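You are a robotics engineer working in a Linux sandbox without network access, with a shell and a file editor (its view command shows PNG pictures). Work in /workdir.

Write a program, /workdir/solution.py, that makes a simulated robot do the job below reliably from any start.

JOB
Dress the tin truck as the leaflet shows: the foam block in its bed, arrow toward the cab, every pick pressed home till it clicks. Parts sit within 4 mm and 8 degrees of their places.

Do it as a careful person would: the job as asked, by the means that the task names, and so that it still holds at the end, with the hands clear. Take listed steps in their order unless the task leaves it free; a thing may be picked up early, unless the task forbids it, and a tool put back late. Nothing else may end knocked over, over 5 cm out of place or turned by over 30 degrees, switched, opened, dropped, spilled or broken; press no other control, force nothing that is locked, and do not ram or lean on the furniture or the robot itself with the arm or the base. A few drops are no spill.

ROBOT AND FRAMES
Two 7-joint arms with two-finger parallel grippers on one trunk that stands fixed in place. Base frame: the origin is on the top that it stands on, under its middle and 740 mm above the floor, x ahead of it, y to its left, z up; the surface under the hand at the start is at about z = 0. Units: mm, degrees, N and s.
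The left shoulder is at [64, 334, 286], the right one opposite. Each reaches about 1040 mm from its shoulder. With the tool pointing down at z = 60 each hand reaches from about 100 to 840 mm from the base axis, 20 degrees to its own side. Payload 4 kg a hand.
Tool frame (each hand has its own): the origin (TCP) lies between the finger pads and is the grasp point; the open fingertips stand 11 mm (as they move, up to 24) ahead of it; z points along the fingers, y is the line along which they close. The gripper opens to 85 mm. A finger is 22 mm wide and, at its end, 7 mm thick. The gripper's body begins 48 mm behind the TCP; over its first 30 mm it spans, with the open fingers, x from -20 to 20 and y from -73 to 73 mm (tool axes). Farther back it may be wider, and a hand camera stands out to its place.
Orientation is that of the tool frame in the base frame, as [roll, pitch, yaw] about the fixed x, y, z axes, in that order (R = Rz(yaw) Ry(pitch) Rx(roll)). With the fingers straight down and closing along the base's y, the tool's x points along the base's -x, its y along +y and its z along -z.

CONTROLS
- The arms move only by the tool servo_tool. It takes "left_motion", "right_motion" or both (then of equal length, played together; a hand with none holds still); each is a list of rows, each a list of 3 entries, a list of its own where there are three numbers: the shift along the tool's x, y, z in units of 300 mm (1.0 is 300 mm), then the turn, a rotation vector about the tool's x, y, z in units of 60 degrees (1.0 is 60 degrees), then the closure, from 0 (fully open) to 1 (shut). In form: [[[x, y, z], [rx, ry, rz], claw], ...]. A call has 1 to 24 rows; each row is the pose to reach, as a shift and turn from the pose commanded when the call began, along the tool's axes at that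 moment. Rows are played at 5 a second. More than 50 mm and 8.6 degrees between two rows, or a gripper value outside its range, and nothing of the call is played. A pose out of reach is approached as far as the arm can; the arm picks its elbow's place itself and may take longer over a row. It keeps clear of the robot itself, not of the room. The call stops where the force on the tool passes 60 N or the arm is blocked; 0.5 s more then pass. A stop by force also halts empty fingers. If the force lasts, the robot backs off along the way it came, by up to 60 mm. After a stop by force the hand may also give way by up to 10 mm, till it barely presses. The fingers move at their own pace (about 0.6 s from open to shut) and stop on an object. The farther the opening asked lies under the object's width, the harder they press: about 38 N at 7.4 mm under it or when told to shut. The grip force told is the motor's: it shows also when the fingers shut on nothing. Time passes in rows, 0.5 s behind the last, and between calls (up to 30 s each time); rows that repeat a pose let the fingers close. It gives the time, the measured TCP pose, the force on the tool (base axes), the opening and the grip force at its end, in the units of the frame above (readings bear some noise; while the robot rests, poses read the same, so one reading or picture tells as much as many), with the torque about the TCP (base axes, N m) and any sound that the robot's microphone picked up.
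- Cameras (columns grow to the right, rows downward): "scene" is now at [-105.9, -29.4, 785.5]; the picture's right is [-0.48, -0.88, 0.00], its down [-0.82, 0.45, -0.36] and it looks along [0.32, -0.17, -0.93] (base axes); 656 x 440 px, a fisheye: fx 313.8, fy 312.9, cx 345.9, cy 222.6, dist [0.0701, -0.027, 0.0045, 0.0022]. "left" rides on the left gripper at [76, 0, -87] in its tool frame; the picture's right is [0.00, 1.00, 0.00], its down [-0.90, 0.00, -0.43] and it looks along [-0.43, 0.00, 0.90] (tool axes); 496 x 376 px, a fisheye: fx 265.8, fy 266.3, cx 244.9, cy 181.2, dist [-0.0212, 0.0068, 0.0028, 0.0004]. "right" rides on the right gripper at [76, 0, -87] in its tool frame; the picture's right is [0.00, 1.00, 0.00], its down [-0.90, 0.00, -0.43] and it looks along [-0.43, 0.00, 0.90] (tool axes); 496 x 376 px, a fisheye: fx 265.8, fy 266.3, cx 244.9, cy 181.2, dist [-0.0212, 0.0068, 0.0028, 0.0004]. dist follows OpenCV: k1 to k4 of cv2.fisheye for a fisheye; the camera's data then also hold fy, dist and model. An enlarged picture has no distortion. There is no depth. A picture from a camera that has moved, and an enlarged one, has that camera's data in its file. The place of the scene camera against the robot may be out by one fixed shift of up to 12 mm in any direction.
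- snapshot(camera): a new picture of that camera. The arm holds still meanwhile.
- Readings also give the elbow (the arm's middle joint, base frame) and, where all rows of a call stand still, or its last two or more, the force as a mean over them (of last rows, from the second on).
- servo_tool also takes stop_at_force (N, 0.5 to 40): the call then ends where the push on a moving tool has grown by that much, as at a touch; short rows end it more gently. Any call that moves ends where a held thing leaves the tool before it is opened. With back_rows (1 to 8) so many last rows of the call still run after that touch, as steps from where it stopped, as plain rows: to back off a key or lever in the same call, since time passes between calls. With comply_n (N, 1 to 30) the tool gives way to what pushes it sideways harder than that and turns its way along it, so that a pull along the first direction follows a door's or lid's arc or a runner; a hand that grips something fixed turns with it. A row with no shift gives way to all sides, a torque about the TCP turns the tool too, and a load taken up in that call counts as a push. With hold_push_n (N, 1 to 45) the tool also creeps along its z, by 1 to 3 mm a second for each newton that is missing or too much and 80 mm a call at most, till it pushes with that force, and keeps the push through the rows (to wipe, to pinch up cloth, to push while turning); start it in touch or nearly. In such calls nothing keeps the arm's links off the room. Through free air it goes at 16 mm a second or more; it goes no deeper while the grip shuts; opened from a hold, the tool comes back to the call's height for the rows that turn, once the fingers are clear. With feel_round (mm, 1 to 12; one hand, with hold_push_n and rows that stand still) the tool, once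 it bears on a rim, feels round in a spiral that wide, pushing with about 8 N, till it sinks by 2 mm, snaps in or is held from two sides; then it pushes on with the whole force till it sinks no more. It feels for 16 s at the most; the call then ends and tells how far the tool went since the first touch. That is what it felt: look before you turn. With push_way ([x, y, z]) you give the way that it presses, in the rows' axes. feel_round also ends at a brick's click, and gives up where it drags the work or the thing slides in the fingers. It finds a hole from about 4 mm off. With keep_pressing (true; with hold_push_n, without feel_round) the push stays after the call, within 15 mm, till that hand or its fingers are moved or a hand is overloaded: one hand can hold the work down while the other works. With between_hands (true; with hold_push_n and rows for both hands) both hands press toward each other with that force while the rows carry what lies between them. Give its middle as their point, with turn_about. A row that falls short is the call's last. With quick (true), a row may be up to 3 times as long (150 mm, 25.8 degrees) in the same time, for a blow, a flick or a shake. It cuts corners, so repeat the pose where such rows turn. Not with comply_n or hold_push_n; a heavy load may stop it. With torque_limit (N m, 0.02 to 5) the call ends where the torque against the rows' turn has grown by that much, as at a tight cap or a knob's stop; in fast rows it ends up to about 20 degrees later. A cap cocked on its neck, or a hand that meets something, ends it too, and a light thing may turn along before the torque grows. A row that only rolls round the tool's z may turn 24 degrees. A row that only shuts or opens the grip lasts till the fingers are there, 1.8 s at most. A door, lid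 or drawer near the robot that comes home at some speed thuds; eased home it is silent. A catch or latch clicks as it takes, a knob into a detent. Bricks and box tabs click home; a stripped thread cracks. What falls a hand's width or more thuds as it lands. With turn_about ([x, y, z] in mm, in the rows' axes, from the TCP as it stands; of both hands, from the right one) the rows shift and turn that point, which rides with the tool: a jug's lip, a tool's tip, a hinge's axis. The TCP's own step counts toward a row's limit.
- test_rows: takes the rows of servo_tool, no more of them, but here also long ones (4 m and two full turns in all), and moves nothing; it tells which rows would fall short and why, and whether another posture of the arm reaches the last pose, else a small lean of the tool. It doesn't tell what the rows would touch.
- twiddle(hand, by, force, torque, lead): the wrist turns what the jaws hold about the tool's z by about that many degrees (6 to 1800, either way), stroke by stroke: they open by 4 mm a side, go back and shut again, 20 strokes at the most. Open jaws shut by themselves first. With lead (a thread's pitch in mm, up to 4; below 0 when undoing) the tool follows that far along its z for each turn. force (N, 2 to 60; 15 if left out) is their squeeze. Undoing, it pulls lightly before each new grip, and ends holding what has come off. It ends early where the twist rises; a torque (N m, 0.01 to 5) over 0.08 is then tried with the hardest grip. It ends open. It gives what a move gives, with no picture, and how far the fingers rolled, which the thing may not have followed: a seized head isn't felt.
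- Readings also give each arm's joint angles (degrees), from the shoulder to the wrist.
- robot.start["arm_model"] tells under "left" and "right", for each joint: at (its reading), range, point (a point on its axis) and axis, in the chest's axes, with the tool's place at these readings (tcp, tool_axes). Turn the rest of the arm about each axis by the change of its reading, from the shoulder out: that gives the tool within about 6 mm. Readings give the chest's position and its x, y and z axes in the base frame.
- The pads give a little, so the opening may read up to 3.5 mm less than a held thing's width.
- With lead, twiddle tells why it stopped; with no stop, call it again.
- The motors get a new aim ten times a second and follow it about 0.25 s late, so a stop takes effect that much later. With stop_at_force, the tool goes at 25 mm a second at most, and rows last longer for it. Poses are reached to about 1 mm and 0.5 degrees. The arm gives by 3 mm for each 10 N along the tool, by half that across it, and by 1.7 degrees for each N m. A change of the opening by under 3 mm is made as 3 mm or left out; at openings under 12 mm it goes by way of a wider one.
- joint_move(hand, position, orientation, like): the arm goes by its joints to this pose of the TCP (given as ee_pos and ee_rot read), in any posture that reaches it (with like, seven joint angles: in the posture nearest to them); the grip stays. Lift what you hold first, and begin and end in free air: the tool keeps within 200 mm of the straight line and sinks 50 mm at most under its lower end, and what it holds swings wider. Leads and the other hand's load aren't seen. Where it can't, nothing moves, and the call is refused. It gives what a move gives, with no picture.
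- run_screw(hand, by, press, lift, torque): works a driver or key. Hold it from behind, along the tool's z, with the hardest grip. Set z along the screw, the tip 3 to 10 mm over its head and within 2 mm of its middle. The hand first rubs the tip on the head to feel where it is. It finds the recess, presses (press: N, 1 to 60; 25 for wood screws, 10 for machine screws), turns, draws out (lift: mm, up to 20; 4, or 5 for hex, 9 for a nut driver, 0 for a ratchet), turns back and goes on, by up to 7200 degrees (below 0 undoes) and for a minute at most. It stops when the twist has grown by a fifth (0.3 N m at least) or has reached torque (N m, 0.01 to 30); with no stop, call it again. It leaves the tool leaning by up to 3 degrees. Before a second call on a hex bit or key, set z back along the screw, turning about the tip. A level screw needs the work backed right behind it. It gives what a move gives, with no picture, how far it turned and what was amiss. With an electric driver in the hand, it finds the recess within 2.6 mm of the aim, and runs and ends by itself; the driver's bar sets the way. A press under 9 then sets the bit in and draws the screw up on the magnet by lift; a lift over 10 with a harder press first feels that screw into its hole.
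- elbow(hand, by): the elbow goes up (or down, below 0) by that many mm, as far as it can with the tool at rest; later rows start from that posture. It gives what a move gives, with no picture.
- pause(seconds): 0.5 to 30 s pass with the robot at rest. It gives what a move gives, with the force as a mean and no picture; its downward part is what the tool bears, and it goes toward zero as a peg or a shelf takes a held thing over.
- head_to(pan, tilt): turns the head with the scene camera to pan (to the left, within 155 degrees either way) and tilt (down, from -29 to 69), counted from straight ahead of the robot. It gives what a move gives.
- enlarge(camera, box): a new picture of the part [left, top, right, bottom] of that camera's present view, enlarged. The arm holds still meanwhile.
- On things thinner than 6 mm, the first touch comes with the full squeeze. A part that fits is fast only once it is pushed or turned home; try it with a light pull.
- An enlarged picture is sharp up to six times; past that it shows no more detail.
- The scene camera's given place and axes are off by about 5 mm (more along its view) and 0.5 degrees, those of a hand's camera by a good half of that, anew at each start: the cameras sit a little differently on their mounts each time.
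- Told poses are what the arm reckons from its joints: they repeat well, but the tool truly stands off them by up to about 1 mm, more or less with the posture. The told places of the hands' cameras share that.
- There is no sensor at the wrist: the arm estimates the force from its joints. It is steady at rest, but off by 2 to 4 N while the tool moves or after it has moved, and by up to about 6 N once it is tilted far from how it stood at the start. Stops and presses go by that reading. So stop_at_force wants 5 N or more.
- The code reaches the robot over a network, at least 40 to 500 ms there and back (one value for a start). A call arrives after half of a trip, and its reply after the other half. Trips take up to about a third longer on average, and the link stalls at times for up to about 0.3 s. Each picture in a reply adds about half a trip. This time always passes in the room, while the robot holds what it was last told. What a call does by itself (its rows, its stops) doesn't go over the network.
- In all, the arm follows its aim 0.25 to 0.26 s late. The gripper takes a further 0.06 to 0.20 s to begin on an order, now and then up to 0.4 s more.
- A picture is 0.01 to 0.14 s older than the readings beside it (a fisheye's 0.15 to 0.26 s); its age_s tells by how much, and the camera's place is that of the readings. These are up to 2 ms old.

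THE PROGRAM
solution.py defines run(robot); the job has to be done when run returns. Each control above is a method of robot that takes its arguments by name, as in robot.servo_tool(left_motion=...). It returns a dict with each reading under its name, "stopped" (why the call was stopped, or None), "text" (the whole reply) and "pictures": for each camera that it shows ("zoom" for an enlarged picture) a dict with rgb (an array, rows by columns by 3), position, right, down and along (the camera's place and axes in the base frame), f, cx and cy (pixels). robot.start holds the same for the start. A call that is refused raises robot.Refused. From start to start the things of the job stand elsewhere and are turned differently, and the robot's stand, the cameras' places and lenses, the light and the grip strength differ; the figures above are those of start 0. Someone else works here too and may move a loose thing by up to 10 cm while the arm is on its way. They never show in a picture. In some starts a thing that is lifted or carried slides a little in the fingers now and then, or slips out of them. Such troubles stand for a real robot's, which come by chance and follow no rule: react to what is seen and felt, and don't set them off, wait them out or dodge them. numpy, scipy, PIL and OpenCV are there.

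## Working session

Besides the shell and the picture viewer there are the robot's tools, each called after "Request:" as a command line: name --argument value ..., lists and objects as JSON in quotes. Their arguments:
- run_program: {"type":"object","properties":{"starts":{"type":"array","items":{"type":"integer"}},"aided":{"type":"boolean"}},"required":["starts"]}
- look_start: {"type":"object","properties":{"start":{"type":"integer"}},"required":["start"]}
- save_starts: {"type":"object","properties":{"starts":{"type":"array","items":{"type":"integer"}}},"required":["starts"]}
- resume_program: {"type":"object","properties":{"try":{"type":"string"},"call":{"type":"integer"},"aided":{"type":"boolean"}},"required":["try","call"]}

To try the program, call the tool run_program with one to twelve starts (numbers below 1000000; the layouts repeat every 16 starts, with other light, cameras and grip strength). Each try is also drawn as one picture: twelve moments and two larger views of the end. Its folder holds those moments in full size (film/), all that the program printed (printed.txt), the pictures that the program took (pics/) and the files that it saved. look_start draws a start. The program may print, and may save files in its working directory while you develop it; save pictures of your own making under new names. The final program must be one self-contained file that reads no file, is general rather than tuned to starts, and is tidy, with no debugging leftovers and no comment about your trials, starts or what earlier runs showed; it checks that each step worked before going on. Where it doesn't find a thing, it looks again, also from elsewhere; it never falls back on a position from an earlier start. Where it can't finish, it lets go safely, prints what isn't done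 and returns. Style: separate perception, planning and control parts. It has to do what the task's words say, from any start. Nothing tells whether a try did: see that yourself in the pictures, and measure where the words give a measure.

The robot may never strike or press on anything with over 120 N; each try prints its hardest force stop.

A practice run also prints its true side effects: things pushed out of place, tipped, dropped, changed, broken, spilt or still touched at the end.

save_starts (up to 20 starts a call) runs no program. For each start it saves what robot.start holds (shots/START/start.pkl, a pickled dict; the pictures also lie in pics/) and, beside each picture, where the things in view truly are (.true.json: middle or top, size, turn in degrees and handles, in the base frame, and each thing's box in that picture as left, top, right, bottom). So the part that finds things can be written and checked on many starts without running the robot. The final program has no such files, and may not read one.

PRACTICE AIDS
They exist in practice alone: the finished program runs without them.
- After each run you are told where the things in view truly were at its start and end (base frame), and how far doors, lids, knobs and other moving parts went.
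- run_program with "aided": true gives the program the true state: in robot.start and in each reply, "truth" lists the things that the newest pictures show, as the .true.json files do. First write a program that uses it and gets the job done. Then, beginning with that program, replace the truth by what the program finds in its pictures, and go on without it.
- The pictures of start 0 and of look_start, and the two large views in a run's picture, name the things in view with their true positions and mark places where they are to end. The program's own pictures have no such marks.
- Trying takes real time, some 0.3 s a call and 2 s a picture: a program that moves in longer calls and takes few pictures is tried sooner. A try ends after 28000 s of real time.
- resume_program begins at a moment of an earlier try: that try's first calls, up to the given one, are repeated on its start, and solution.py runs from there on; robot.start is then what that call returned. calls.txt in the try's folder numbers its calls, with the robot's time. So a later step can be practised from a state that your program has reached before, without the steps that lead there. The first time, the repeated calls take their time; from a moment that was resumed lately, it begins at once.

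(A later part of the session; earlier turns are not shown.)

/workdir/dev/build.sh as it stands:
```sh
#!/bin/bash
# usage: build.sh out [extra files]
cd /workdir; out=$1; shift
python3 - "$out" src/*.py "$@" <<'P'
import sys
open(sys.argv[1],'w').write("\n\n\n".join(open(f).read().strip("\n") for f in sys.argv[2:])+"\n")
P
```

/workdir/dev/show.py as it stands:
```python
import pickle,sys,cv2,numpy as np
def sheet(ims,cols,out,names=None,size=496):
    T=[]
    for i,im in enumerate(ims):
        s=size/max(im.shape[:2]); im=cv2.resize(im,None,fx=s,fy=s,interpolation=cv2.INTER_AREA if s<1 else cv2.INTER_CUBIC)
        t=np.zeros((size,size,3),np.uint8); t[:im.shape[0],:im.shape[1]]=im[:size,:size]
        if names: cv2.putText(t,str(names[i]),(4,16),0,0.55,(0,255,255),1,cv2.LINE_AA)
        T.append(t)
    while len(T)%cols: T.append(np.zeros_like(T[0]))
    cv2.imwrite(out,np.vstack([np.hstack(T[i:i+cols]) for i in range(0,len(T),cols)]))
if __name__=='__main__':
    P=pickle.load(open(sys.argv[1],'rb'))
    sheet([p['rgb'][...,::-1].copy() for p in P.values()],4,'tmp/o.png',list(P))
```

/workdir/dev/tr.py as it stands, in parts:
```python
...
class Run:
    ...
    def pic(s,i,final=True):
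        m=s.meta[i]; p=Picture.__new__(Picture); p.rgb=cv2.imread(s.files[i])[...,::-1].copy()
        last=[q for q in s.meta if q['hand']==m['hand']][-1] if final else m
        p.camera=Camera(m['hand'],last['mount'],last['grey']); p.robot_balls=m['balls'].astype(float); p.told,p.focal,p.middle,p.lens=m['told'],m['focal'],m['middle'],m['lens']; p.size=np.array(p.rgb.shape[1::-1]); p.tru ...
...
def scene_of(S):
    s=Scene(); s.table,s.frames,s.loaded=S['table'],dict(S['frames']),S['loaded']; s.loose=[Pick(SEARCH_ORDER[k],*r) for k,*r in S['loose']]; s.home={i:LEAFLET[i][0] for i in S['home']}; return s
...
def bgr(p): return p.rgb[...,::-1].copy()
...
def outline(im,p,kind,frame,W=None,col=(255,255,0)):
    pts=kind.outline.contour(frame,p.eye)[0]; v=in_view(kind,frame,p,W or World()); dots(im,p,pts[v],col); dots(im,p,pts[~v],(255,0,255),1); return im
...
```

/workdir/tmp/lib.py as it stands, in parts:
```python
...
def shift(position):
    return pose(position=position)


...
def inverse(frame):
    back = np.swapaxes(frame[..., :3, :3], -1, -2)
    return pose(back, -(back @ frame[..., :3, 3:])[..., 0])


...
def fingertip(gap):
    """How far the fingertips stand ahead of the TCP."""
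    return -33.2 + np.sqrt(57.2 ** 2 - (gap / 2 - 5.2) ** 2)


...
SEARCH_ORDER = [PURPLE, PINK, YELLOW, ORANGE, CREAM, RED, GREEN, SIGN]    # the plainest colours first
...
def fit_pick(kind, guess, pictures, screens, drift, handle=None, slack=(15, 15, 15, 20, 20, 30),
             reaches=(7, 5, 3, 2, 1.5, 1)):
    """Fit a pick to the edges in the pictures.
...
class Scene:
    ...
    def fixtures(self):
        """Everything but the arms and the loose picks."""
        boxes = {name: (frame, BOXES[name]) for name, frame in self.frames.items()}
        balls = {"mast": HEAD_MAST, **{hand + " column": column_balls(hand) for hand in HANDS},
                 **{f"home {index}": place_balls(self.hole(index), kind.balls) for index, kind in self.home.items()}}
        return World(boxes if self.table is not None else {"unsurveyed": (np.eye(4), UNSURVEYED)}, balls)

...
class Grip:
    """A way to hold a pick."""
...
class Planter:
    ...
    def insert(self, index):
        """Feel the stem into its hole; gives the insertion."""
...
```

```bash
cd /workdir; export OMP_NUM_THREADS=1; f=runs/016_start36/log.txt; awk '$1>765 && $1<791 || $1>868 && $1<904' $f | sed 's/  */ /g' | cut -c1-150; cat >> dev/tr.py <<'E'
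def held_of(S,p):
    h,k,g=S['held']; g=Grip(**g); return h,SEARCH_ORDER[k],g,p.tools[h]@inverse(g.tool)
def remeasure(R,i):
    """refit the in-hand measurement whose two pictures end at index i"""
    S=[S for S in R.states if S['at']=='measure' and S['pic']==i-1][-1]; P=[R.pic(i-1),R.pic(i)]; h,kind,g,F=held_of(S,P[0]); sc=scene_of(S)
    handle=P[0].tools[h]@shift((fingertip(g.width)-g.bite)*Z)
    return P,kind,F,handle,sc
E
cat > tmp/a.py <<'E'
import sys,time; sys.path.insert(0,'dev')
from tr import *
R=Run(36,'016'); ims=[]
for i in (67,44,95,109):
    P,kind,F,handle,sc=remeasure(R,i)
    f=fit_pick(kind,F,P,sc.fixtures(),(0.2,1.0),handle,(8,2,8,15,20,15))
    for p in P: ims.append(outline(bgr(p),p,kind,f.frame,sc.fixtures()))
sheet(ims,4,'tmp/o.png',size=400)
E
python3 tmp/a.py
```

```text
 765.5 #403 p96 follow_foam True [-0.1 -1. -0.1] -0.1 [ 295.5 -275.2 46.3]
 765.5 #403 p96 truth [('floral fo', [295.0, -274.0, 102.0], 90.0, 0)]
 765.5 #403 p96 measure
 765.5 #405 p98 = measure <cream pumpkin [ 270. -310. 256.] ax[16 7 98] s0.57 sp1.6 err[ 0.7 1. -1.4] dt0(t10)> 
 765.5 #405 p98 insert 5
 774.1 #409 p98 . l [ 305.3 -283.2 209.7] F [ 0.2 -1. 0.5] gap 48.8 23.4 
 775.7 #410 p98 . l [ 305.3 -283.5 202.3] F [-0.2 -0.8 0.2] gap 48.8 24.0 
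 775.7 #410 p98 = insert <ins yaw157 short3 c0.1> 
 776.9 #411 p98 . l [ 305.2 -283.5 202.2] F [-0.4 -0.8 0.3] gap 57.0 0.0 
 778.5 #412 p98 press cream pumpkin 5 3
 778.5 #412 p98 park right
 784.1 #415 p98 . l [ 294.7 -288.1 270.7] F [-0.6 -1.1 -0.3] gap 21.5 0.0 
 785.5 #416 p98 push_home left [[ 295.2 -287.9 221. ] z[ 0 0 -100] x[100 -1 0]]
 788.0 #417 p98 short l 8 1 [ 68. 55. -3. 34. 3. 90. -69.] time_s: 788.0 left_ee_pos: [295.5, -289.1, 226.2] left_ee_rot: [179.2, -0.2, -0.6] left_wri
 788.0 #417 p98 . l [ 295.5 -289.1 226.2] F [-0.4 -1.2 8.8] gap 21.8 0.4 
 789.8 #418 p98 short l 9 1 [ 68. 55. -3. 34. 3. 90. -70.] time_s: 789.8 left_ee_pos: [295.7, -289.0, 225.0] left_ee_rot: [179.4, -0.5, -0.1] left_wri
 789.8 #418 p98 . l [ 295.7 -289. 225. ] F [ 0.6 -1.3 18.6] gap 21.8 0.6 snap
 789.8 #418 p98 = push_home True 
 790.9 #419 p98 short l 16 1 [ 68. 58. -3. 23. 2. 100. -69.] time_s: 790.9 left_ee_pos: [294.3, -287.2, 254.8] left_ee_rot: [-179.3, 0.4, -0.6] left_w
 790.9 #419 p98 = press True 
 790.9 #419 p98 plant 6
 790.9 #419 p98 take <pink pumpkin [ 254. -722. 27.] ax[98 6 17] s0.68 sp3.9 err[ 2.7 -0.7 1.2] dt-4(t84)> 6
 790.9 #419 p98 examine <pink pumpkin [ 254. -722. 27.] ax[98 6 17] s0.68 sp3.9 err[ 2.7 -0.7 1.2] dt-4(t84)>
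 873.2 #458 p106 elbow right [-47.8, 39.6, -8.6, 96.1, 6.7, 46.9, -24.7]
 873.2 #458 p106 aim_again right <red leaf [ 418. -655. 7.] ax[ 48 -87 -4] s0.74 sp1.1 err[2.4 0.9 1.3] dt0(t92) dyaw1> <stem z33 lean-90 bite6.7 op22
 873.2 #459 p107 = aim_again [[ 413.6 -645.5 24.9] z[ -2 3 -100] x[ 48 -87 -4]] 
 877.4 #461 p107 . r [ 413.7 -646.2 24.8] F [-1. -0.4 1.3] gap 21.5 0.0 
 878.8 #462 p107 . r [ 413.7 -646.3 25.1] F [-0.9 -0.4 1.6] gap 4.8 21.0 
 882.6 #463 p107 . r [ 413.1 -645.8 95.8] F [-0.1 -0.5 -1.4] gap 4.8 21.5 
 882.6 #463 p107 = best (7.24,<right <stem z34 lean-90 bite6.7 op22> c0.0 depNone>,(<head z94 lean30 bite9.0 op24>)) 
 882.6 #463 p107 hand_over <head z94 lean30 bite9.0 op24>
 883.7 #464 p107 . l [350.8 270. 417.7] F [-0.6 -0.5 -0.3] gap 24.8 0.0 
 893.9 #467 p107 elbow right [13.7, 39.5, -15.7, 86.4, -51.7, 80.4, 134.4]
 895.7 #468 p107 measure
 895.7 #470 p109 = measure <red leaf [343. 100. 295.] ax[-43 22 87] s0.44 sp1.3 err[-1.8 -0.7 -0.6] dt0(t29) dyaw7> 
 900.0 #472 p109 . l [320.3 120. 351. ] F [-1.3 1. -0.6] gap 24.8 0.0 
 901.2 #473 p109 . l [319.8 120.3 351.1] F [-3. 2.4 -0.1] gap 7.8 24.7 
 902.6 #474 p109 . l [319.7 120.3 351.1] F [-1.5 1.1 0. ] gap 23.7 0.1 
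 903.6 #475 p109 !! hand_over the second hand missed the pick
 903.6 #475 p109 !! plant the second hand missed the pick
 903.6 #475 p109 PRINT setback: the second hand missed the pick
 903.6 #475 p109 plant 7
 903.6 #475 p109 = best (7.14,<right <stem z33 lean-90 bite6.7 op22> c0.0 depNone>,(<head z94 lean30 bite9.0 op24>)) 
 903.6 #475 p109 hand_over <head z94 lean30 bite9.0 op24>
 903.6 #475 p109 park left
```

View /workdir/tmp/o.png

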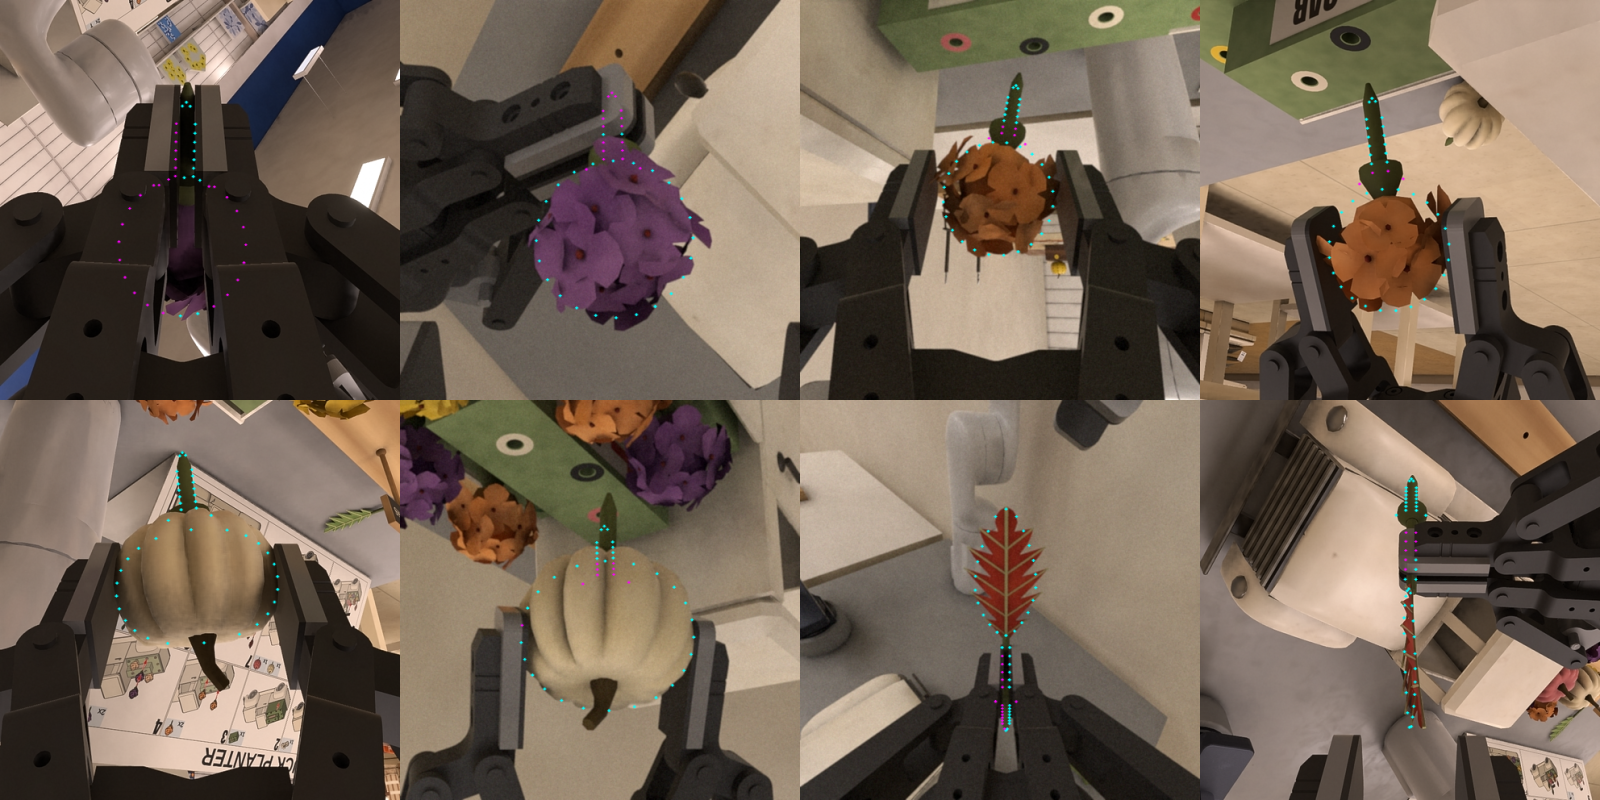

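```bash
cd /workdir; wc -l src/*; cat src/00_head.py src/10_geometry.py src/20_robot.py src/30_things.py
```

```text
    32 src/00_head.py
    93 src/10_geometry.py
    91 src/20_robot.py
   152 src/30_things.py
   161 src/40_picture.py
   250 src/42_large.py
   238 src/44_picks.py
    69 src/46_scene.py
   162 src/50_world.py
   108 src/52_views.py
   259 src/54_grips.py
   134 src/60_control.py
    62 src/62_moves.py
   179 src/70_looking.py
   106 src/72_foam.py
   245 src/74_planting.py
    63 src/80_job.py
  2404 total
"""Dress the tin truck: the foam block goes into the bed, then twelve picks are pressed into it.

Parts: geometry, models of the robot and the things, perception, planning, control, and the job.
"""
import contextlib
import functools
from dataclasses import dataclass, field, replace

import cv2
import numpy as np
from scipy.optimize import least_squares
from scipy.sparse.csgraph import dijkstra
from scipy.spatial.distance import cdist
from scipy.spatial.transform import Rotation

cv2.setNumThreads(1)


class Setback(Exception):
    """A step did not work; it may be tried again."""


class NoWay(Setback):
    """The planner found no way."""


class Lost(Setback):
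    """A pick is not where it was thought to be."""

    def __init__(self, message, spot):
        super().__init__(message)
        self.spot = spot
# =============================================================================
# Geometry: poses are 4 x 4 matrices (or stacks of them), in mm and degrees
# =============================================================================

X, Y, Z = np.eye(3)


def unit(v):
    v = np.asarray(v, float)
    return v / np.maximum(np.linalg.norm(v, axis=-1, keepdims=True), 1e-12)


def pose(rotation=np.eye(3), position=(0, 0, 0)):
    rotation, position = np.asarray(rotation, float), np.asarray(position, float)
    out = np.zeros(np.broadcast_shapes(rotation.shape[:-2], position.shape[:-1]) + (4, 4))
    out[..., :3, :3], out[..., :3, 3], out[..., 3, 3] = rotation, position, 1
    return out


def shift(position):
    return pose(position=position)


def turn(axis, degrees):
    vector = unit(axis) * np.asarray(degrees, float)[..., None]
    matrix = Rotation.from_rotvec(vector.reshape(-1, 3), degrees=True).as_matrix()
    return pose(matrix.reshape(vector.shape[:-1] + (3, 3)))


def nudge(step):
    """The small motion given by a shift and a rotation vector."""
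    return pose(Rotation.from_rotvec(step[3:6], degrees=True).as_matrix(), step[:3])


def upright(x, y, yaw, z=0.0):
    return shift(np.stack(np.broadcast_arrays(x, y, z), -1)) @ turn(Z, yaw)


def inverse(frame):
    back = np.swapaxes(frame[..., :3, :3], -1, -2)
    return pose(back, -(back @ frame[..., :3, 3:])[..., 0])


def place(frame, points):
    """Points given in `frame`, in the frame's parent."""
    points = np.asarray(points, float)
    if points.ndim == 1:
        return frame[..., :3, :3] @ points + frame[..., :3, 3]
    return points @ np.swapaxes(frame[..., :3, :3], -1, -2) + frame[..., None, :3, 3]


def place_balls(frame, balls):
    centres = place(frame, balls[:, :3])
    return np.concatenate([centres, np.broadcast_to(balls[:, 3:], centres.shape[:-1] + (1,))], -1)


def frame_along(axis, origin, x_hint=X):
    """A frame whose z is `axis` and whose x is as near to `x_hint` as can be."""
    z = unit(axis)
    y = unit(np.cross(z, np.asarray(x_hint, float) + 1e-6 * np.array([0.3, 0.9, 0.5])))
    return pose(np.stack([np.cross(y, z), y, z], -1), origin)


def yaw_of(frame):
    return np.degrees(np.arctan2(frame[..., 1, 0], frame[..., 0, 0]))


def angle_between(a, b):
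    return np.degrees(np.arccos(np.clip(np.sum(unit(a) * unit(b), -1), -1, 1)))


def apart(a, b):
    """Distance and angle between two poses."""
    trace = np.sum(a[..., :3, :3] * b[..., :3, :3], (-1, -2))
    return (np.linalg.norm(a[..., :3, 3] - b[..., :3, 3], axis=-1),
            np.degrees(np.arccos(np.clip((trace - 1) / 2, -1, 1))))


def between(a, b, shares):
    """Poses on the straight way from a to b."""
    step, shares = inverse(a) @ b, np.asarray(shares, float)[:, None]
    vector = Rotation.from_matrix(step[:3, :3]).as_rotvec()
    return a @ pose(Rotation.from_rotvec(shares * vector).as_matrix(), shares * step[:3, 3])


def chain(start, end, radius, count):
    """Balls (x, y, z, radius) along a line."""
    centres = np.linspace(np.asarray(start, float), np.asarray(end, float), count, axis=-2)
    return np.concatenate([centres, np.full(centres.shape[:-1] + (1,), float(radius))], -1)


def grid(*axes):
    return np.stack(np.meshgrid(*axes, indexing="ij"), -1).reshape(-1, len(axes)).astype(float)
# =============================================================================
# Model of the robot
# =============================================================================

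HANDS = ("right", "left")
OTHER = {"left": "right", "right": "left"}
SHOULDER = {"left": np.array([60.0, 330.0, 286.0]), "right": np.array([60.0, -330.0, 286.0])}
JOINT_SIGN = {"left": np.array([-1, 1, 1, 1, 1, 1, 1.0]), "right": np.array([1, 1, -1, 1, -1, 1, -1.0])}
JOINT_LOW = np.array([-150, -126, -175, 14, -170, 12, -170.0])   # the arm is never stretched, the wrist never flipped
JOINT_HIGH = np.array([150, 126, 175, 145, 170, 117, 170.0])
UPPER_ARM, FOREARM, HAND_LENGTH = 420.8, 314.3, 309.5
FLANGE = turn(Z, 180.0)
FULL_GAP = 85.0
CAMERA_MOUNT = pose(np.array([[0, -0.9027, -0.4303], [1, 0, 0], [0, -0.4303, 0.9027]]), (76, 0, -87))
FINGER_ROW = 225                                                 # the fingers hide the picture below this row
FREE_VIEW_TILT = 14.0                                            # to the middle of the part above it
HAND_BULK = np.array([(0, 0, -20, 45), (0, 0, -85, 70), (70, 0, -125, 50), (0, 0, -170, 45.0)])
DETOUR_SPREAD = np.array([20, 20, 0, 25, 20, 20, 15.0])
WALL_Y = 430.0                                                   # a wall runs close behind the left shoulder
HEAD_MAST = np.vstack([chain((0, 0, 30), (10, 0, 130), 58, 3), chain((-15, 0, 170), (-160, 0, 760), 42, 12),
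                       [(-125, 0, 800, 85)]])


def forward(hand, joints):
    """Tool pose, elbow and wrist for joint angles."""
    q = np.moveaxis(np.asarray(joints, float) * JOINT_SIGN[hand], -1, 0)
    elbow = shift(SHOULDER[hand]) @ turn(Z, q[0]) @ turn(Y, q[1]) @ turn(Z, q[2]) @ shift(Z * UPPER_ARM)
    wrist = elbow @ turn(Y, q[3]) @ shift(Z * FOREARM)
    tool = wrist @ turn(Z, q[4]) @ turn(Y, q[5]) @ turn(Z, q[6]) @ shift(Z * HAND_LENGTH) @ FLANGE
    return tool, elbow[..., :3, 3], wrist[..., :3, 3]


def posture(hand, tools):
    """Joint angles, elbow up, that reach the tool poses. Out of reach, the arm comes out stretched."""
    reach = tools[..., :3, 3] - HAND_LENGTH * tools[..., :3, 2] - SHOULDER[hand]
    length = np.linalg.norm(reach, axis=-1)
    bend = np.arccos(np.clip((length ** 2 - UPPER_ARM ** 2 - FOREARM ** 2) / (2 * UPPER_ARM * FOREARM), -1, 1))
    lean = np.arccos(reach[..., 2] / length) - np.arctan2(FOREARM * np.sin(bend), UPPER_ARM + FOREARM * np.cos(bend))
    heading = np.arctan2(reach[..., 1], reach[..., 0])
    wrist = inverse(turn(Z, np.degrees(heading)) @ turn(Y, np.degrees(lean + bend))) @ tools @ FLANGE
    angles = [heading, lean, np.zeros_like(lean), bend, np.arctan2(wrist[..., 1, 2], wrist[..., 0, 2]),
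              np.arccos(np.clip(wrist[..., 2, 2], -1, 1)), np.arctan2(wrist[..., 2, 1], -wrist[..., 2, 0])]
    return np.degrees(np.stack(angles, -1)) * JOINT_SIGN[hand]


def joint_room(joints):
    return np.minimum(joints - JOINT_LOW, JOINT_HIGH - joints).min(-1)


def swivel_of(hand, joints):
    _, elbow, wrist = forward(hand, joints)
    along = unit(wrist - SHOULDER[hand])
    up, arm = unit(Z - along * along[2]), elbow - SHOULDER[hand]
    return np.degrees(np.arctan2(arm @ np.cross(along, up), arm @ up))


def fingertip(gap):
    """How far the fingertips stand ahead of the TCP."""
    return -33.2 + np.sqrt(57.2 ** 2 - (gap / 2 - 5.2) ** 2)


@functools.lru_cache(maxsize=None)
def hand_balls(gap):
    """The gripper with its camera as balls in the tool frame."""
    half, tip = gap / 2, fingertip(gap)
    crank = (0, 55 + 7 * min(1, gap / 45), -63 - 25 * gap / FULL_GAP)
    finger = np.vstack([
        grid([-10.5, 10.5], [half + 0.5, half + 6.5], [tip - 0.5], [0.5]),
        grid([-7.5, 0, 7.5], [half + 3.5], tip - np.array([3.5, 11, 20, 31]), [3.6]),
        grid([-2.5, 2.5], [half + 6.7], tip - np.array([12, 22, 33]), [6.6]),
        grid([-7, 7], [half + 8], [tip - 45], [8]),
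        *(chain((x, half + 24, tip - 50), np.add(crank, (x, 0, 0)), 8.5, 4) for x in (-6, 6)),
        *(chain((x, half + 7, tip - 58), (x, 14, -76), 8, 3) for x in (-12, 12))])
    body = np.vstack([grid([0], [-10, 10], [-62], [16]), grid([0], [-25, 0, 25], [-84], [19]),
                      grid([-20, 20], [-17, 17], [-116], [16]), chain((0, 0, -135), (0, 0, -200), 40, 3),
                      grid([-45], [-9, 9], [-96, -112], [15]), [(80, 0, -101, 20), (52, 0, -118, 10)],
                      grid([62], [-28, 0, 28], [-156], [22])])
    return np.vstack([finger, finger * (1, -1, 1, 1), body])


def arm_balls(hand, joints):
    """Tool pose, and the links from shoulder to gripper as balls."""
    tool, elbow, wrist = forward(hand, joints)
    shoulder = np.broadcast_to(SHOULDER[hand], elbow.shape)
    links = np.concatenate([chain(shoulder, elbow, 54, 7)[..., 1:, :], chain(elbow, wrist, 50, 6)[..., 1:, :],
                            chain(wrist, wrist + 80 * tool[..., :3, 2], 45, 3)[..., 1:, :]], -2)
    return tool, links


def column_balls(hand):
    return chain(SHOULDER[hand] * (1, 1, 0) + 20 * Z, SHOULDER[hand], 56, 7)
# =============================================================================
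# Models of the things. Boxes are rows (x0, x1, y0, y1, z0, z1) in the thing's own frame.
# =============================================================================

class Outline:
    """Samples of a thing's silhouette.

    Each sample is the outermost point of a padded ellipsoid, in a direction across the line of sight that
    is set by an edge `along` and a `bearing` from it; `outward`, if given, tells which side is outside,
    and `face` moves the sample onto the nearer face of a board.
    """

    def __init__(self, *groups):
        samples = [sample for group in groups for sample in group]
        for key in samples[0]:
            setattr(self, key, np.array([sample[key] for sample in samples]))

    def contour(self, frames, eye):
        """The samples' places and outward directions, in the base frame, as seen from `eye`."""
        sight = unit(self.centre - place(inverse(frames), eye)[..., None, :])
        side = unit(np.cross(self.along, sight))
        side *= np.where((side * self.outward).sum(-1, keepdims=True) < 0, -1, 1)
        bearing = np.radians(self.bearing)[:, None]
        normal = side * np.cos(bearing) + np.cross(sight, side) * np.sin(bearing)
        points = (self.centre + self.radii * unit(self.radii * normal) + self.pad[:, None] * normal
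                  - self.face * np.sign(sight))
        return place(frames, points), normal @ np.swapaxes(frames[..., :3, :3], -1, -2)


def sample(part, colour, centre, slack, radii=0 * Z, pad=0.0, along=Z, bearing=0.0, outward=0 * Z, face=0 * Z):
    return dict(part=part, colour=colour, centre=centre, slack=slack, radii=radii, pad=pad, along=along,
                bearing=bearing, outward=outward, face=face)


def stem_samples(colour, heights, radius=2.5):
    return [sample("stem", colour, z * Z, 0.25, pad=radius, bearing=bearing) for z in heights for bearing in (0, 180)]


def foot_samples(colour, length, radius=2.5, collar=(7, 7, 0.7), height=0):
    """The pointed stem and the collar's underside."""
    return (stem_samples(colour, np.linspace(7.5 - length, -3, 7), radius)
            + [sample("stem", colour, (2 - length) * Z, 0.6, pad=1.0, bearing=bearing) for bearing in (0, 180, 270)]
            + [sample("stem", colour, height * Z, 0.4, radii=collar, bearing=bearing) for bearing in (5, 175)])


def head_samples(colour, height, radii, pad, slack):
    return [sample("head", colour, height * Z, slack, radii, pad, bearing=bearing) for bearing in range(0, 360, 15)]


def polygon_samples(colour, corners, normal, spacing, slack, **shape):
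    """The edges of a flat polygon whose corners run anticlockwise about `normal`."""
    corners, samples = np.array(corners, float), []
    for a, b in zip(corners, np.roll(corners, -1, 0)):
        count, along = max(1, round(np.linalg.norm(b - a) / spacing)), unit(b - a)
        samples += [sample("head", colour, a + (b - a) * (k + 0.5) / count, slack, along=along,
                           outward=np.cross(along, normal), **shape) for k in range(count)]
    return samples


def block_outline(colour, box):
    x0, x1, y0, y1, z0, z1 = box
    corners = [(x, y, (z0 + z1) / 2) for x, y in ((x0, y0), (x1, y0), (x1, y1), (x0, y1))]
    return Outline(polygon_samples(colour, corners, Z, 14, 1.0, radii=(z1 - z0) / 2 * Z))


@dataclass(eq=False)
class Kind:
    """A kind of pick. Its frame lies under the collar, z toward the head, x along a blade or board."""
    name: str
    colour: str
    foot: float           # length of the stem under the collar
    head: float           # height of the head's middle
    top: float
    girth: float          # the head's thickness between the fingers
    span: float           # the head's width
    flat: bool
    outline: Outline
    balls: np.ndarray
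    bare: list            # heights at which the bare stem can be pinched
    stem_share: float = 0.5    # how much the stem counts in recognising it

    @property
    def tip(self):
        return -self.foot * Z


def foot_balls(length):
    return np.vstack([chain((2 - length) * Z, -3 * Z, 2.5, 6), [(0, 0, 4, 6.5)]])


def blossom(colour):
    outline = Outline(foot_samples("stem", 28), head_samples(colour, 22.5, (0, 0, 0), 19.0, 2.5))
    balls = np.vstack([foot_balls(28), [(0, 0, 19.5, 22.5)]])
    return Kind(colour + " blossom", colour, 28, 19.5, 42, 45, 45, False, outline, balls, [-16])


def pumpkin(colour, radius, bottom, top):
    middle, half = (bottom + top) / 2, (top - bottom) / 2
    core = radius - half + 3
    outline = Outline(foot_samples("stem", 24), head_samples(colour, middle, (core, core, 3), half - 3, 1.0))
    ring = (turn(Z, np.arange(0, 360, 45.0))[:, :3, 0] * (radius - half) + middle * Z)
    balls = np.vstack([foot_balls(24), np.column_stack([ring, np.full(8, half)]), chain(top * Z, (top + 11) * Z, 3, 3)])
    return Kind(colour + " pumpkin", colour, 24, middle, top, 2 * radius, 2 * radius, False, outline, balls, [-14])


def leaf(colour, base):
    edge = [(3, 0), (11, 10), (16, 24), (15, 38), (10, 52), (3, 64)]
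    corners = [(x, 0, base + z) for x, z in edge] + [(-x, 0, base + z) for x, z in edge[::-1]]
    paint = "stem" if colour == "green" else colour
    outline = Outline(foot_samples("stem", 28), stem_samples("stem", np.arange(13, base - 3, 6), 2.25),
                      polygon_samples(paint, corners, -Y, 6, 3.0))
    blade = [(x * side, 0, base + z, 2.5) for x, z in ((13, 10), (18, 22), (18, 34), (13, 47), (7, 58), (8, 28))
             for side in (-1, 1)]
    balls = np.vstack([foot_balls(28), chain(13 * Z, (base + 63) * Z, 2.5, (base + 50) // 7), blade])
    return Kind(colour + " leaf", paint, 28, base + 30, base + 65, 2, 36, True, outline, balls,
                [-16, *range(base - 18, 21, -12)])


def sign():
    corners = [(-32, 0, 69), (32, 0, 69), (32, 0, 93), (-32, 0, 93)]
    outline = Outline(foot_samples("dowel", 24, 2.25, (4.5, 4.5, 4.5), 3), stem_samples("dowel", np.arange(12, 62, 7), 2.25),
                      polygon_samples("black", corners, -Y, 7, 0.6, face=2.5 * Y))
    balls = np.vstack([foot_balls(24), chain(12 * Z, 66 * Z, 2.5, 8), grid(range(-30, 31, 12), [0], [71, 81, 91], [3])])
    return Kind("sign", "black", 24, 81, 94, 5, 36, True, outline, balls, [-14, 24, 36, 48], 0.3)


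ORANGE, PURPLE, YELLOW = blossom("orange"), blossom("purple"), blossom("yellow")
CREAM, PINK = pumpkin("cream", 25, 5, 39), pumpkin("pink", 28, 4, 44)
RED, GREEN, SIGN = leaf("red", 51), leaf("green", 93), sign()

# The leaflet's steps: which pick goes into which hole of the foam (x toward the cab, z from its foot).
LEAFLET = [(ORANGE, (31, -45, 85)), (ORANGE, (-21, 45, 85)), (PURPLE, (-21, -45, 85)), (PURPLE, (31, 45, 85)),
           (YELLOW, (-67, 0, 85)), (CREAM, (-13, 0, 112)), (PINK, (51, 0, 112)),
           (RED, (-65, -43, 85)), (RED, (-65, 43, 85)), (GREEN, (70, -45, 85)), (GREEN, (70, 45, 85)),
           (SIGN, (18, 12, 112))]
SEARCH_ORDER = [PURPLE, PINK, YELLOW, ORANGE, CREAM, RED, GREEN, SIGN]    # the plainest colours first
HOLES = np.array([hole for _, hole in LEAFLET], float)
RING_RADIUS = 6.8

FOAM_BOXES = np.array([(-81, 81, -53.5, 53.5, 0, 85), (-39, 81, -19, 19, 85, 112.0)])
LONG_RACK = np.array([(-210, 210, -30, 30, 0, 34.0)])
SQUARE_RACK = np.array([(-100, 100, -62.5, 62.5, 0, 34.0)])
RACKS = {"long rack": (LONG_RACK, grid(np.linspace(-187.5, 187.5, 6), [0], [34])),
         "square rack": (SQUARE_RACK, grid([-75, 0, 75], [-37.5, 37.5], [34]))}    # boxes and holes
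TRUCK_BOXES = np.array([
    (-217.5, -48, -62, 62, 40, 126), (-48, 66, -65, 65, 40, 214), (66, 206, -62, 62, 40, 150),
    (196, 217.5, -85, 85, 34, 60), (-85, 72, -92, 92, 34, 46),
    (-206, -80, -93.5, 93.5, 36, 100), (70, 200, -93.5, 93.5, 36, 105),
    *((x - 26, x + 26, y - 13, y + 13, 0, 40) for x in (-142, 133) for y in (-78, 78))], float)
BED_FLOOR = np.array([-131.0, 0, 46])
BED_RIM = dict(rear=-216.0, front=-55.0, side=60.5, height=124.0)
EASEL_BOXES = np.array([(-200, -12 * step, -212, 212, 0, 27 * (step + 1)) for step in range(10)], float)
```

```bash
cd /workdir; cat src/50_world.py src/52_views.py
```

```text
# =============================================================================
# Planning: obstacles and routes
# =============================================================================

ROLLS = np.arange(0, 360, 15.0)


class World:
    """What the arms must keep clear of: the table, the wall, and named groups of boxes and balls."""

    def __init__(self, boxes=(), balls=()):
        self.boxes, self.balls = dict(boxes), dict(balls)    # name: (frame, boxes) and name: balls

    def without(self, *names):
        return World(*({name: item for name, item in group.items() if name not in names}
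                       for group in (self.boxes, self.balls)))

    def plus(self, **balls):
        return World(self.boxes, {**self.balls, **balls})

    def gaps(self, balls, enough=60.0, table=True):
        """Each ball's distance to the nearest obstacle, up to `enough`."""
        flat = balls.reshape(-1, 4).astype(np.float32)
        points, radius = flat[:, :3], flat[:, 3]
        gap = np.minimum(WALL_Y - points[:, 1], radius + enough)
        if table:
            gap = np.minimum(gap, points[:, 2])
        reach = (radius + enough) ** 2
        for frame, boxes in self.boxes.values():
            local = place(inverse(frame), points).astype(np.float32)
            near = np.flatnonzero(outside_box(local, boxes[:, 0::2].min(0), boxes[:, 1::2].max(0)) < reach)
            for box in boxes:
                gap[near] = np.minimum(gap[near], box_distance(local[near], box[0::2], box[1::2]))
        for group in self.balls.values():
            low, high = (group[:, :3] - group[:, 3:]).min(0), (group[:, :3] + group[:, 3:]).max(0)
            near = np.flatnonzero(outside_box(points, low, high) < reach)
            for part in np.array_split(near, len(near) // 8000 + 1):
                gap[part] = np.minimum(gap[part], (cdist(points[part], group[:, :3]) - group[:, 3]).min(1))
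        return (gap - radius).reshape(balls.shape[:-1])

    def room(self, balls, enough=60.0, table=True):
        return self.gaps(balls, enough, table).min(-1)

    def depth(self, origins, rays):
        """How far rays run before they meet a box or a ball."""
        origins = np.broadcast_to(origins, rays.shape)
        depth = np.full(rays.shape[:-1], np.inf)
        for frame, boxes in self.boxes.values():
            start, along = place(inverse(frame), origins)[..., None, :], (rays @ frame[:3, :3])[..., None, :] + 1e-9
            low, high = (boxes[:, 0::2] - start) / along, (boxes[:, 1::2] - start) / along
            enter, leave = np.minimum(low, high).max(-1), np.maximum(low, high).min(-1)
            depth = np.minimum(depth, np.where((enter < leave) & (enter > 0), enter, np.inf).min(-1))
        for balls in self.balls.values():
            depth = np.minimum(depth, ball_depth(balls, origins, rays))
        return depth


def ball_depth(balls, origins, rays):
    """How far rays run before they meet a ball; balls round a ray's origin don't count."""
    centres = balls[:, :3]
    along = rays @ centres.T - (origins * rays).sum(-1, keepdims=True)
    outside = ((centres ** 2).sum(1) - balls[:, 3] ** 2 - 2 * origins @ centres.T
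               + (origins * origins).sum(-1, keepdims=True))
    meets = (along > 0) & (outside > 0) & (along ** 2 > outside)
    return np.where(meets, along - np.sqrt(np.abs(along ** 2 - outside)), np.inf).min(-1)


def outside_box(points, low, high):
    """Squared distance of points from a box."""
    over = points - np.clip(points, low.astype(points.dtype), high.astype(points.dtype))
    return np.einsum("ij,ij->i", over, over)


def box_distance(points, low, high):
    over = np.maximum(low - points, points - high)
    return np.linalg.norm(np.maximum(over, 0), axis=1) + np.minimum(over.max(1), 0)


def ball_room(some, others):
    """Distance between two sets of balls, for stacks of them."""
    a, b = some[..., :3], others[..., :3]
    square = (a * a).sum(-1)[..., :, None] + (b * b).sum(-1)[..., None, :] - 2 * a @ np.swapaxes(b, -1, -2)
    return (np.sqrt(np.maximum(square, 0)) - some[..., :, None, 3] - others[..., None, :, 3]).min((-1, -2))


def link_room(world, hand, joints):
    """Room round the arm's links, and between the gripper and the arm that carries it."""
    tool, links = arm_balls(hand, joints)
    bulk = place_balls(tool, HAND_BULK)
    own = np.minimum(ball_room(bulk, links[..., :5, :]), ball_room(links[..., 9:, :], column_balls(hand)))
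    return np.minimum(world.without(hand + " column").room(links), own + 10)


def reachable(world, hand, tools, joint_margin=4.0, link_margin=15.0):
    """Which tool poses the arm can take, and its joint angles there."""
    joints = posture(hand, tools)
    wrist = tools[..., :3, 3] - HAND_LENGTH * tools[..., :3, 2] - SHOULDER[hand]
    good = np.array((joint_room(joints) > joint_margin) & (np.hypot(wrist[..., 0], wrist[..., 1]) > 90))
    good[good] = link_room(world, hand, joints[good]) > link_margin
    return good, joints


def effort(start, joints):
    """Roughly the seconds that it takes from one posture to another."""
    change = np.abs(joints - start)
    return (change.max(-1) + 0.3 * change.sum(-1)) / 60


def posture_cost(joints):
    return 0.1 * np.maximum(0, 20 - joint_room(joints)) + 0.05 * np.maximum(0, np.abs(joints[..., 0]) - 85)


def waypoints(world, hand, start, goal):
    """Postures by which a detour may lead: over and behind its ends, and scattered round the straight way."""
    ends = np.array([start, goal])
    tools = forward(hand, ends)[0]
    near = posture(hand, np.array([shift(rise * Z) @ tools @ shift(-back * Z)
                                   for rise in (0, 70, 150, 240) for back in (0, 60)][1:]))
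    near += 360 * np.round((ends - near) / 360)
    random = np.random.default_rng(0)
    shares = np.clip(random.uniform(-0.15, 1.15, (900, 7)), 0, 1)
    far = start + (goal - start) * shares + random.normal(size=shares.shape) * DETOUR_SPREAD
    joints = np.vstack([*near, far])
    return joints[(joint_room(joints) > 1) & reachable(world, hand, forward(hand, joints)[0], 1.0)[0]]


def plan_route(world, hand, start, goal, balls, margin=30.0):
    """Tool poses along a free way between two postures; `balls` are the gripper and its load."""
    def has_room(joints):
        wanted = np.minimum(first + 0.5 * np.abs(joints - start).max(1), last + 0.5 * np.abs(joints - goal).max(1))
        return room(joints) >= np.minimum(margin, wanted - 3)

    def room(joints):
        tools = forward(hand, joints)[0]
        return np.minimum(world.room(place_balls(tools, balls), margin + 1), link_room(world, hand, joints))

    def leg(a, b, step):
        return np.linspace(nodes[a], nodes[b], int(np.abs(nodes[a] - nodes[b]).max() / step) + 2)

    @functools.lru_cache(maxsize=None)
    def is_free(a, b):
        joints = leg(a, b, 2.5)
        return all(has_room(joints[k::4]).all() for k in (1, 3, 0, 2) if k < len(joints))

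    nodes = np.array([start, goal])
    first, last = room(nodes)
    if not is_free(0, 1):
        vias = waypoints(world, hand, start, goal)
        nodes = np.vstack([nodes, vias[has_room(vias)][:160]])
    lengths = (effort(nodes[:, None], nodes) + 0.2) ** 1.1
    for _ in range(700):
        onward, legs, node = dijkstra(lengths, indices=1, return_predecessors=True)[1], [], 0
        while onward[node] >= 0:
            legs.append((node, onward[node]))
            node = onward[node]
        blocked = next((ends for ends in legs if not is_free(*ends)), None)
        if not legs:
            break
        if blocked is None:
            return forward(hand, np.vstack([leg(*ends, 0.5) for ends in legs]))[0]
        lengths[blocked] = lengths[blocked[::-1]] = np.inf
    raise NoWay(f"no free way for the {hand} arm")
# =============================================================================
# Planning: where to look from
# =============================================================================

SURVEY = [("left", 500, -80), ("left", 500, 160), ("left", 210, 150), ("right", 160, -760), ("right", 160, -540),
          ("right", 470, -760), ("right", 470, -540), ("right", 500, -310), ("right", 240, -310), ("right", 150, -90)]
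SURVEY_HEIGHT, SURVEY_BOX = 510.0, (130, 0, 360, 230)
PARKING = {"left": np.array([350.0, 270, 420]), "right": np.array([300.0, -620, 420])}


def directions_round(leans, step=30):
    """Unit vectors that lean from the vertical by these angles, to all sides."""
    return np.vstack([(turn(Z, np.arange(0, 360, step if lean else 360.0)) @ turn(Y, lean))[:, :3, 2]
                      for lean in leans])


def eyes_round(spot, leans, distances, step=30):
    return np.vstack([spot + distance * directions_round(leans, step) for distance in distances])


def looking_poses(spot, eyes):
    """For each eye, the tool poses at all rolls whose camera sees `spot` in the free part of its picture."""
    frames = frame_along(spot - eyes, eyes)[:, None] @ turn(Z, ROLLS)
    return frames @ inverse(CAMERA_MOUNT @ turn(X, FREE_VIEW_TILT))


def best_pose(world, hand, start, tools, costs, balls, margin=25.0, spot=None):
    """The cheapest of the tool poses that is free and within reach, with its cost; else (None, inf).

    With a `spot`, the arm must also leave its own camera's view of that spot free.
    """
    tools, costs = tools.reshape(-1, 4, 4), np.broadcast_to(costs, tools.shape[:-2]).ravel()
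    joints = posture(hand, tools)
    costs = costs + 0.8 * effort(start, joints) + posture_cost(joints)
    order = np.argsort(costs)
    order = order[np.isfinite(costs[order]) & (joint_room(joints[order]) > 8)]
    for part in np.array_split(order, len(order) // 60 + 1):
        part = part[reachable(world, hand, tools[part], 8.0, 25.0)[0]]
        part = part[world.room(place_balls(tools[part], balls)) > margin]
        if spot is not None and len(part):
            sights = sight_balls((tools[part] @ CAMERA_MOUNT)[:, :3, 3], spot)
            part = part[ball_room(sights, arm_balls(hand, joints[part])[1]) > 0]
        if len(part):
            return tools[part[0]], costs[part[0]]
    return None, np.inf


def sight_balls(eyes, spot):
    """The cone of view from each eye to a spot, as balls."""
    balls = chain(eyes, np.broadcast_to(spot, eyes.shape), 0, 10)
    balls[..., 3] = np.linspace(0, 90, 10)
    return balls


def hidden_share(world, eyes, points):
    """For each eye, the share of the points that something hides."""
    offsets = points - eyes[:, None]
    return (world.depth(eyes[:, None], unit(offsets)) < np.linalg.norm(offsets, axis=-1) - 3).mean(1)


def sameness(spot, eyes, earlier, enough):
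    """For each eye, from 0 to 1, how much its line of sight repeats one of the earlier eyes'."""
    angles = [angle_between(eyes - spot, eye - spot) for eye in earlier] + [np.full(len(eyes), 90.0)]
    return np.clip(1 - np.min(np.minimum(angles, 180 - np.array(angles)), 0) / enough, 0, 1)


def pick_view_costs(world, pick, eyes, earlier):
    """How badly each eye would show a pick that was seen from the `earlier` ones."""
    kind, sights = pick.kind, unit(pick.middle - eyes)
    stem = place(pick.frame, kind.outline.centre[kind.outline.part == "stem"][::2])
    head = pick.balls[kind.balls[:, 3] > 10]
    costs = (9 * hidden_share(world.plus(head=head) if len(head) else world, eyes, stem)
             + 3 * hidden_share(world, eyes, place(pick.frame, np.outer([kind.head, kind.top], Z)))
             + 9 * sameness(pick.middle, eyes, earlier, 55) + 4 * (sights @ pick.frame[:3, 2]) ** 2
             + 0.008 * np.linalg.norm(pick.middle - eyes, axis=1))
    if kind.flat:
        costs += 8 * np.maximum(0, 0.6 - np.abs(sights @ pick.frame[:3, 1]))
    return costs


def backdrop_costs(world, table, kind, eyes, stems):
    """For each eye, how badly the stem would stand out from what lies behind it."""
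    rays = unit(stems - eyes[:, None])
    alike = World({name: item for name, item in world.boxes.items() if name in (RACKS if kind is SIGN else ["foam"])},
                  {name: item for name, item in world.balls.items() if name.startswith(("home", "loose"))})
    bad = alike.depth(stems, rays) < np.inf
    if kind is SIGN or kind is CREAM:
        ends = stems + rays * (stems[..., 2:] / np.maximum(-rays[..., 2:], 1e-3))
        bad = bad | ~over_table(table, ends[..., 0], ends[..., 1], 10)
    return (5 if kind is not CREAM else 2) * bad.mean(1)


def showing_poses(world, table, kind, grip, frame):
    """Tool poses near an insertion that show the hand's camera both the hole and the stem, with their costs."""
    steps = np.arange(-135, 136, 22.5)
    shifts = grid(steps, steps, kind.foot + np.array([45, 70, 100, 130]))
    frames = shift(shifts) @ frame
    tools = frames @ grip.tool
    cameras, hole = tools @ CAMERA_MOUNT, frame[:3, 3]
    eyes, local = cameras[:, :3, 3], place(inverse(cameras), hole)
    ring = hole + 7 * directions_round([90], 60) + Z
    in_hand = World(balls={"hand": np.vstack([hand_balls(grip.width), place_balls(inverse(grip.tool), kind.balls)])})
    rays = unit(place(inverse(tools), ring) - CAMERA_MOUNT[:3, 3])
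    blocked = (in_hand.depth(CAMERA_MOUNT[:3, 3], rays) < np.inf).mean(1) + hidden_share(world, eyes, ring)
    outside = (np.abs(local[:, :2]) > local[:, 2:] * (0.9, 0.68)).any(1)
    stems = place(frames, np.outer([-kind.foot, -kind.foot / 2, 0], Z))
    return tools, (8 * np.minimum(3 * blocked + outside, 1) + 0.06 * angle_between(eyes - hole, Z)
                   + 0.008 * np.linalg.norm(shifts, axis=1) + backdrop_costs(world, table, kind, eyes, stems))
```

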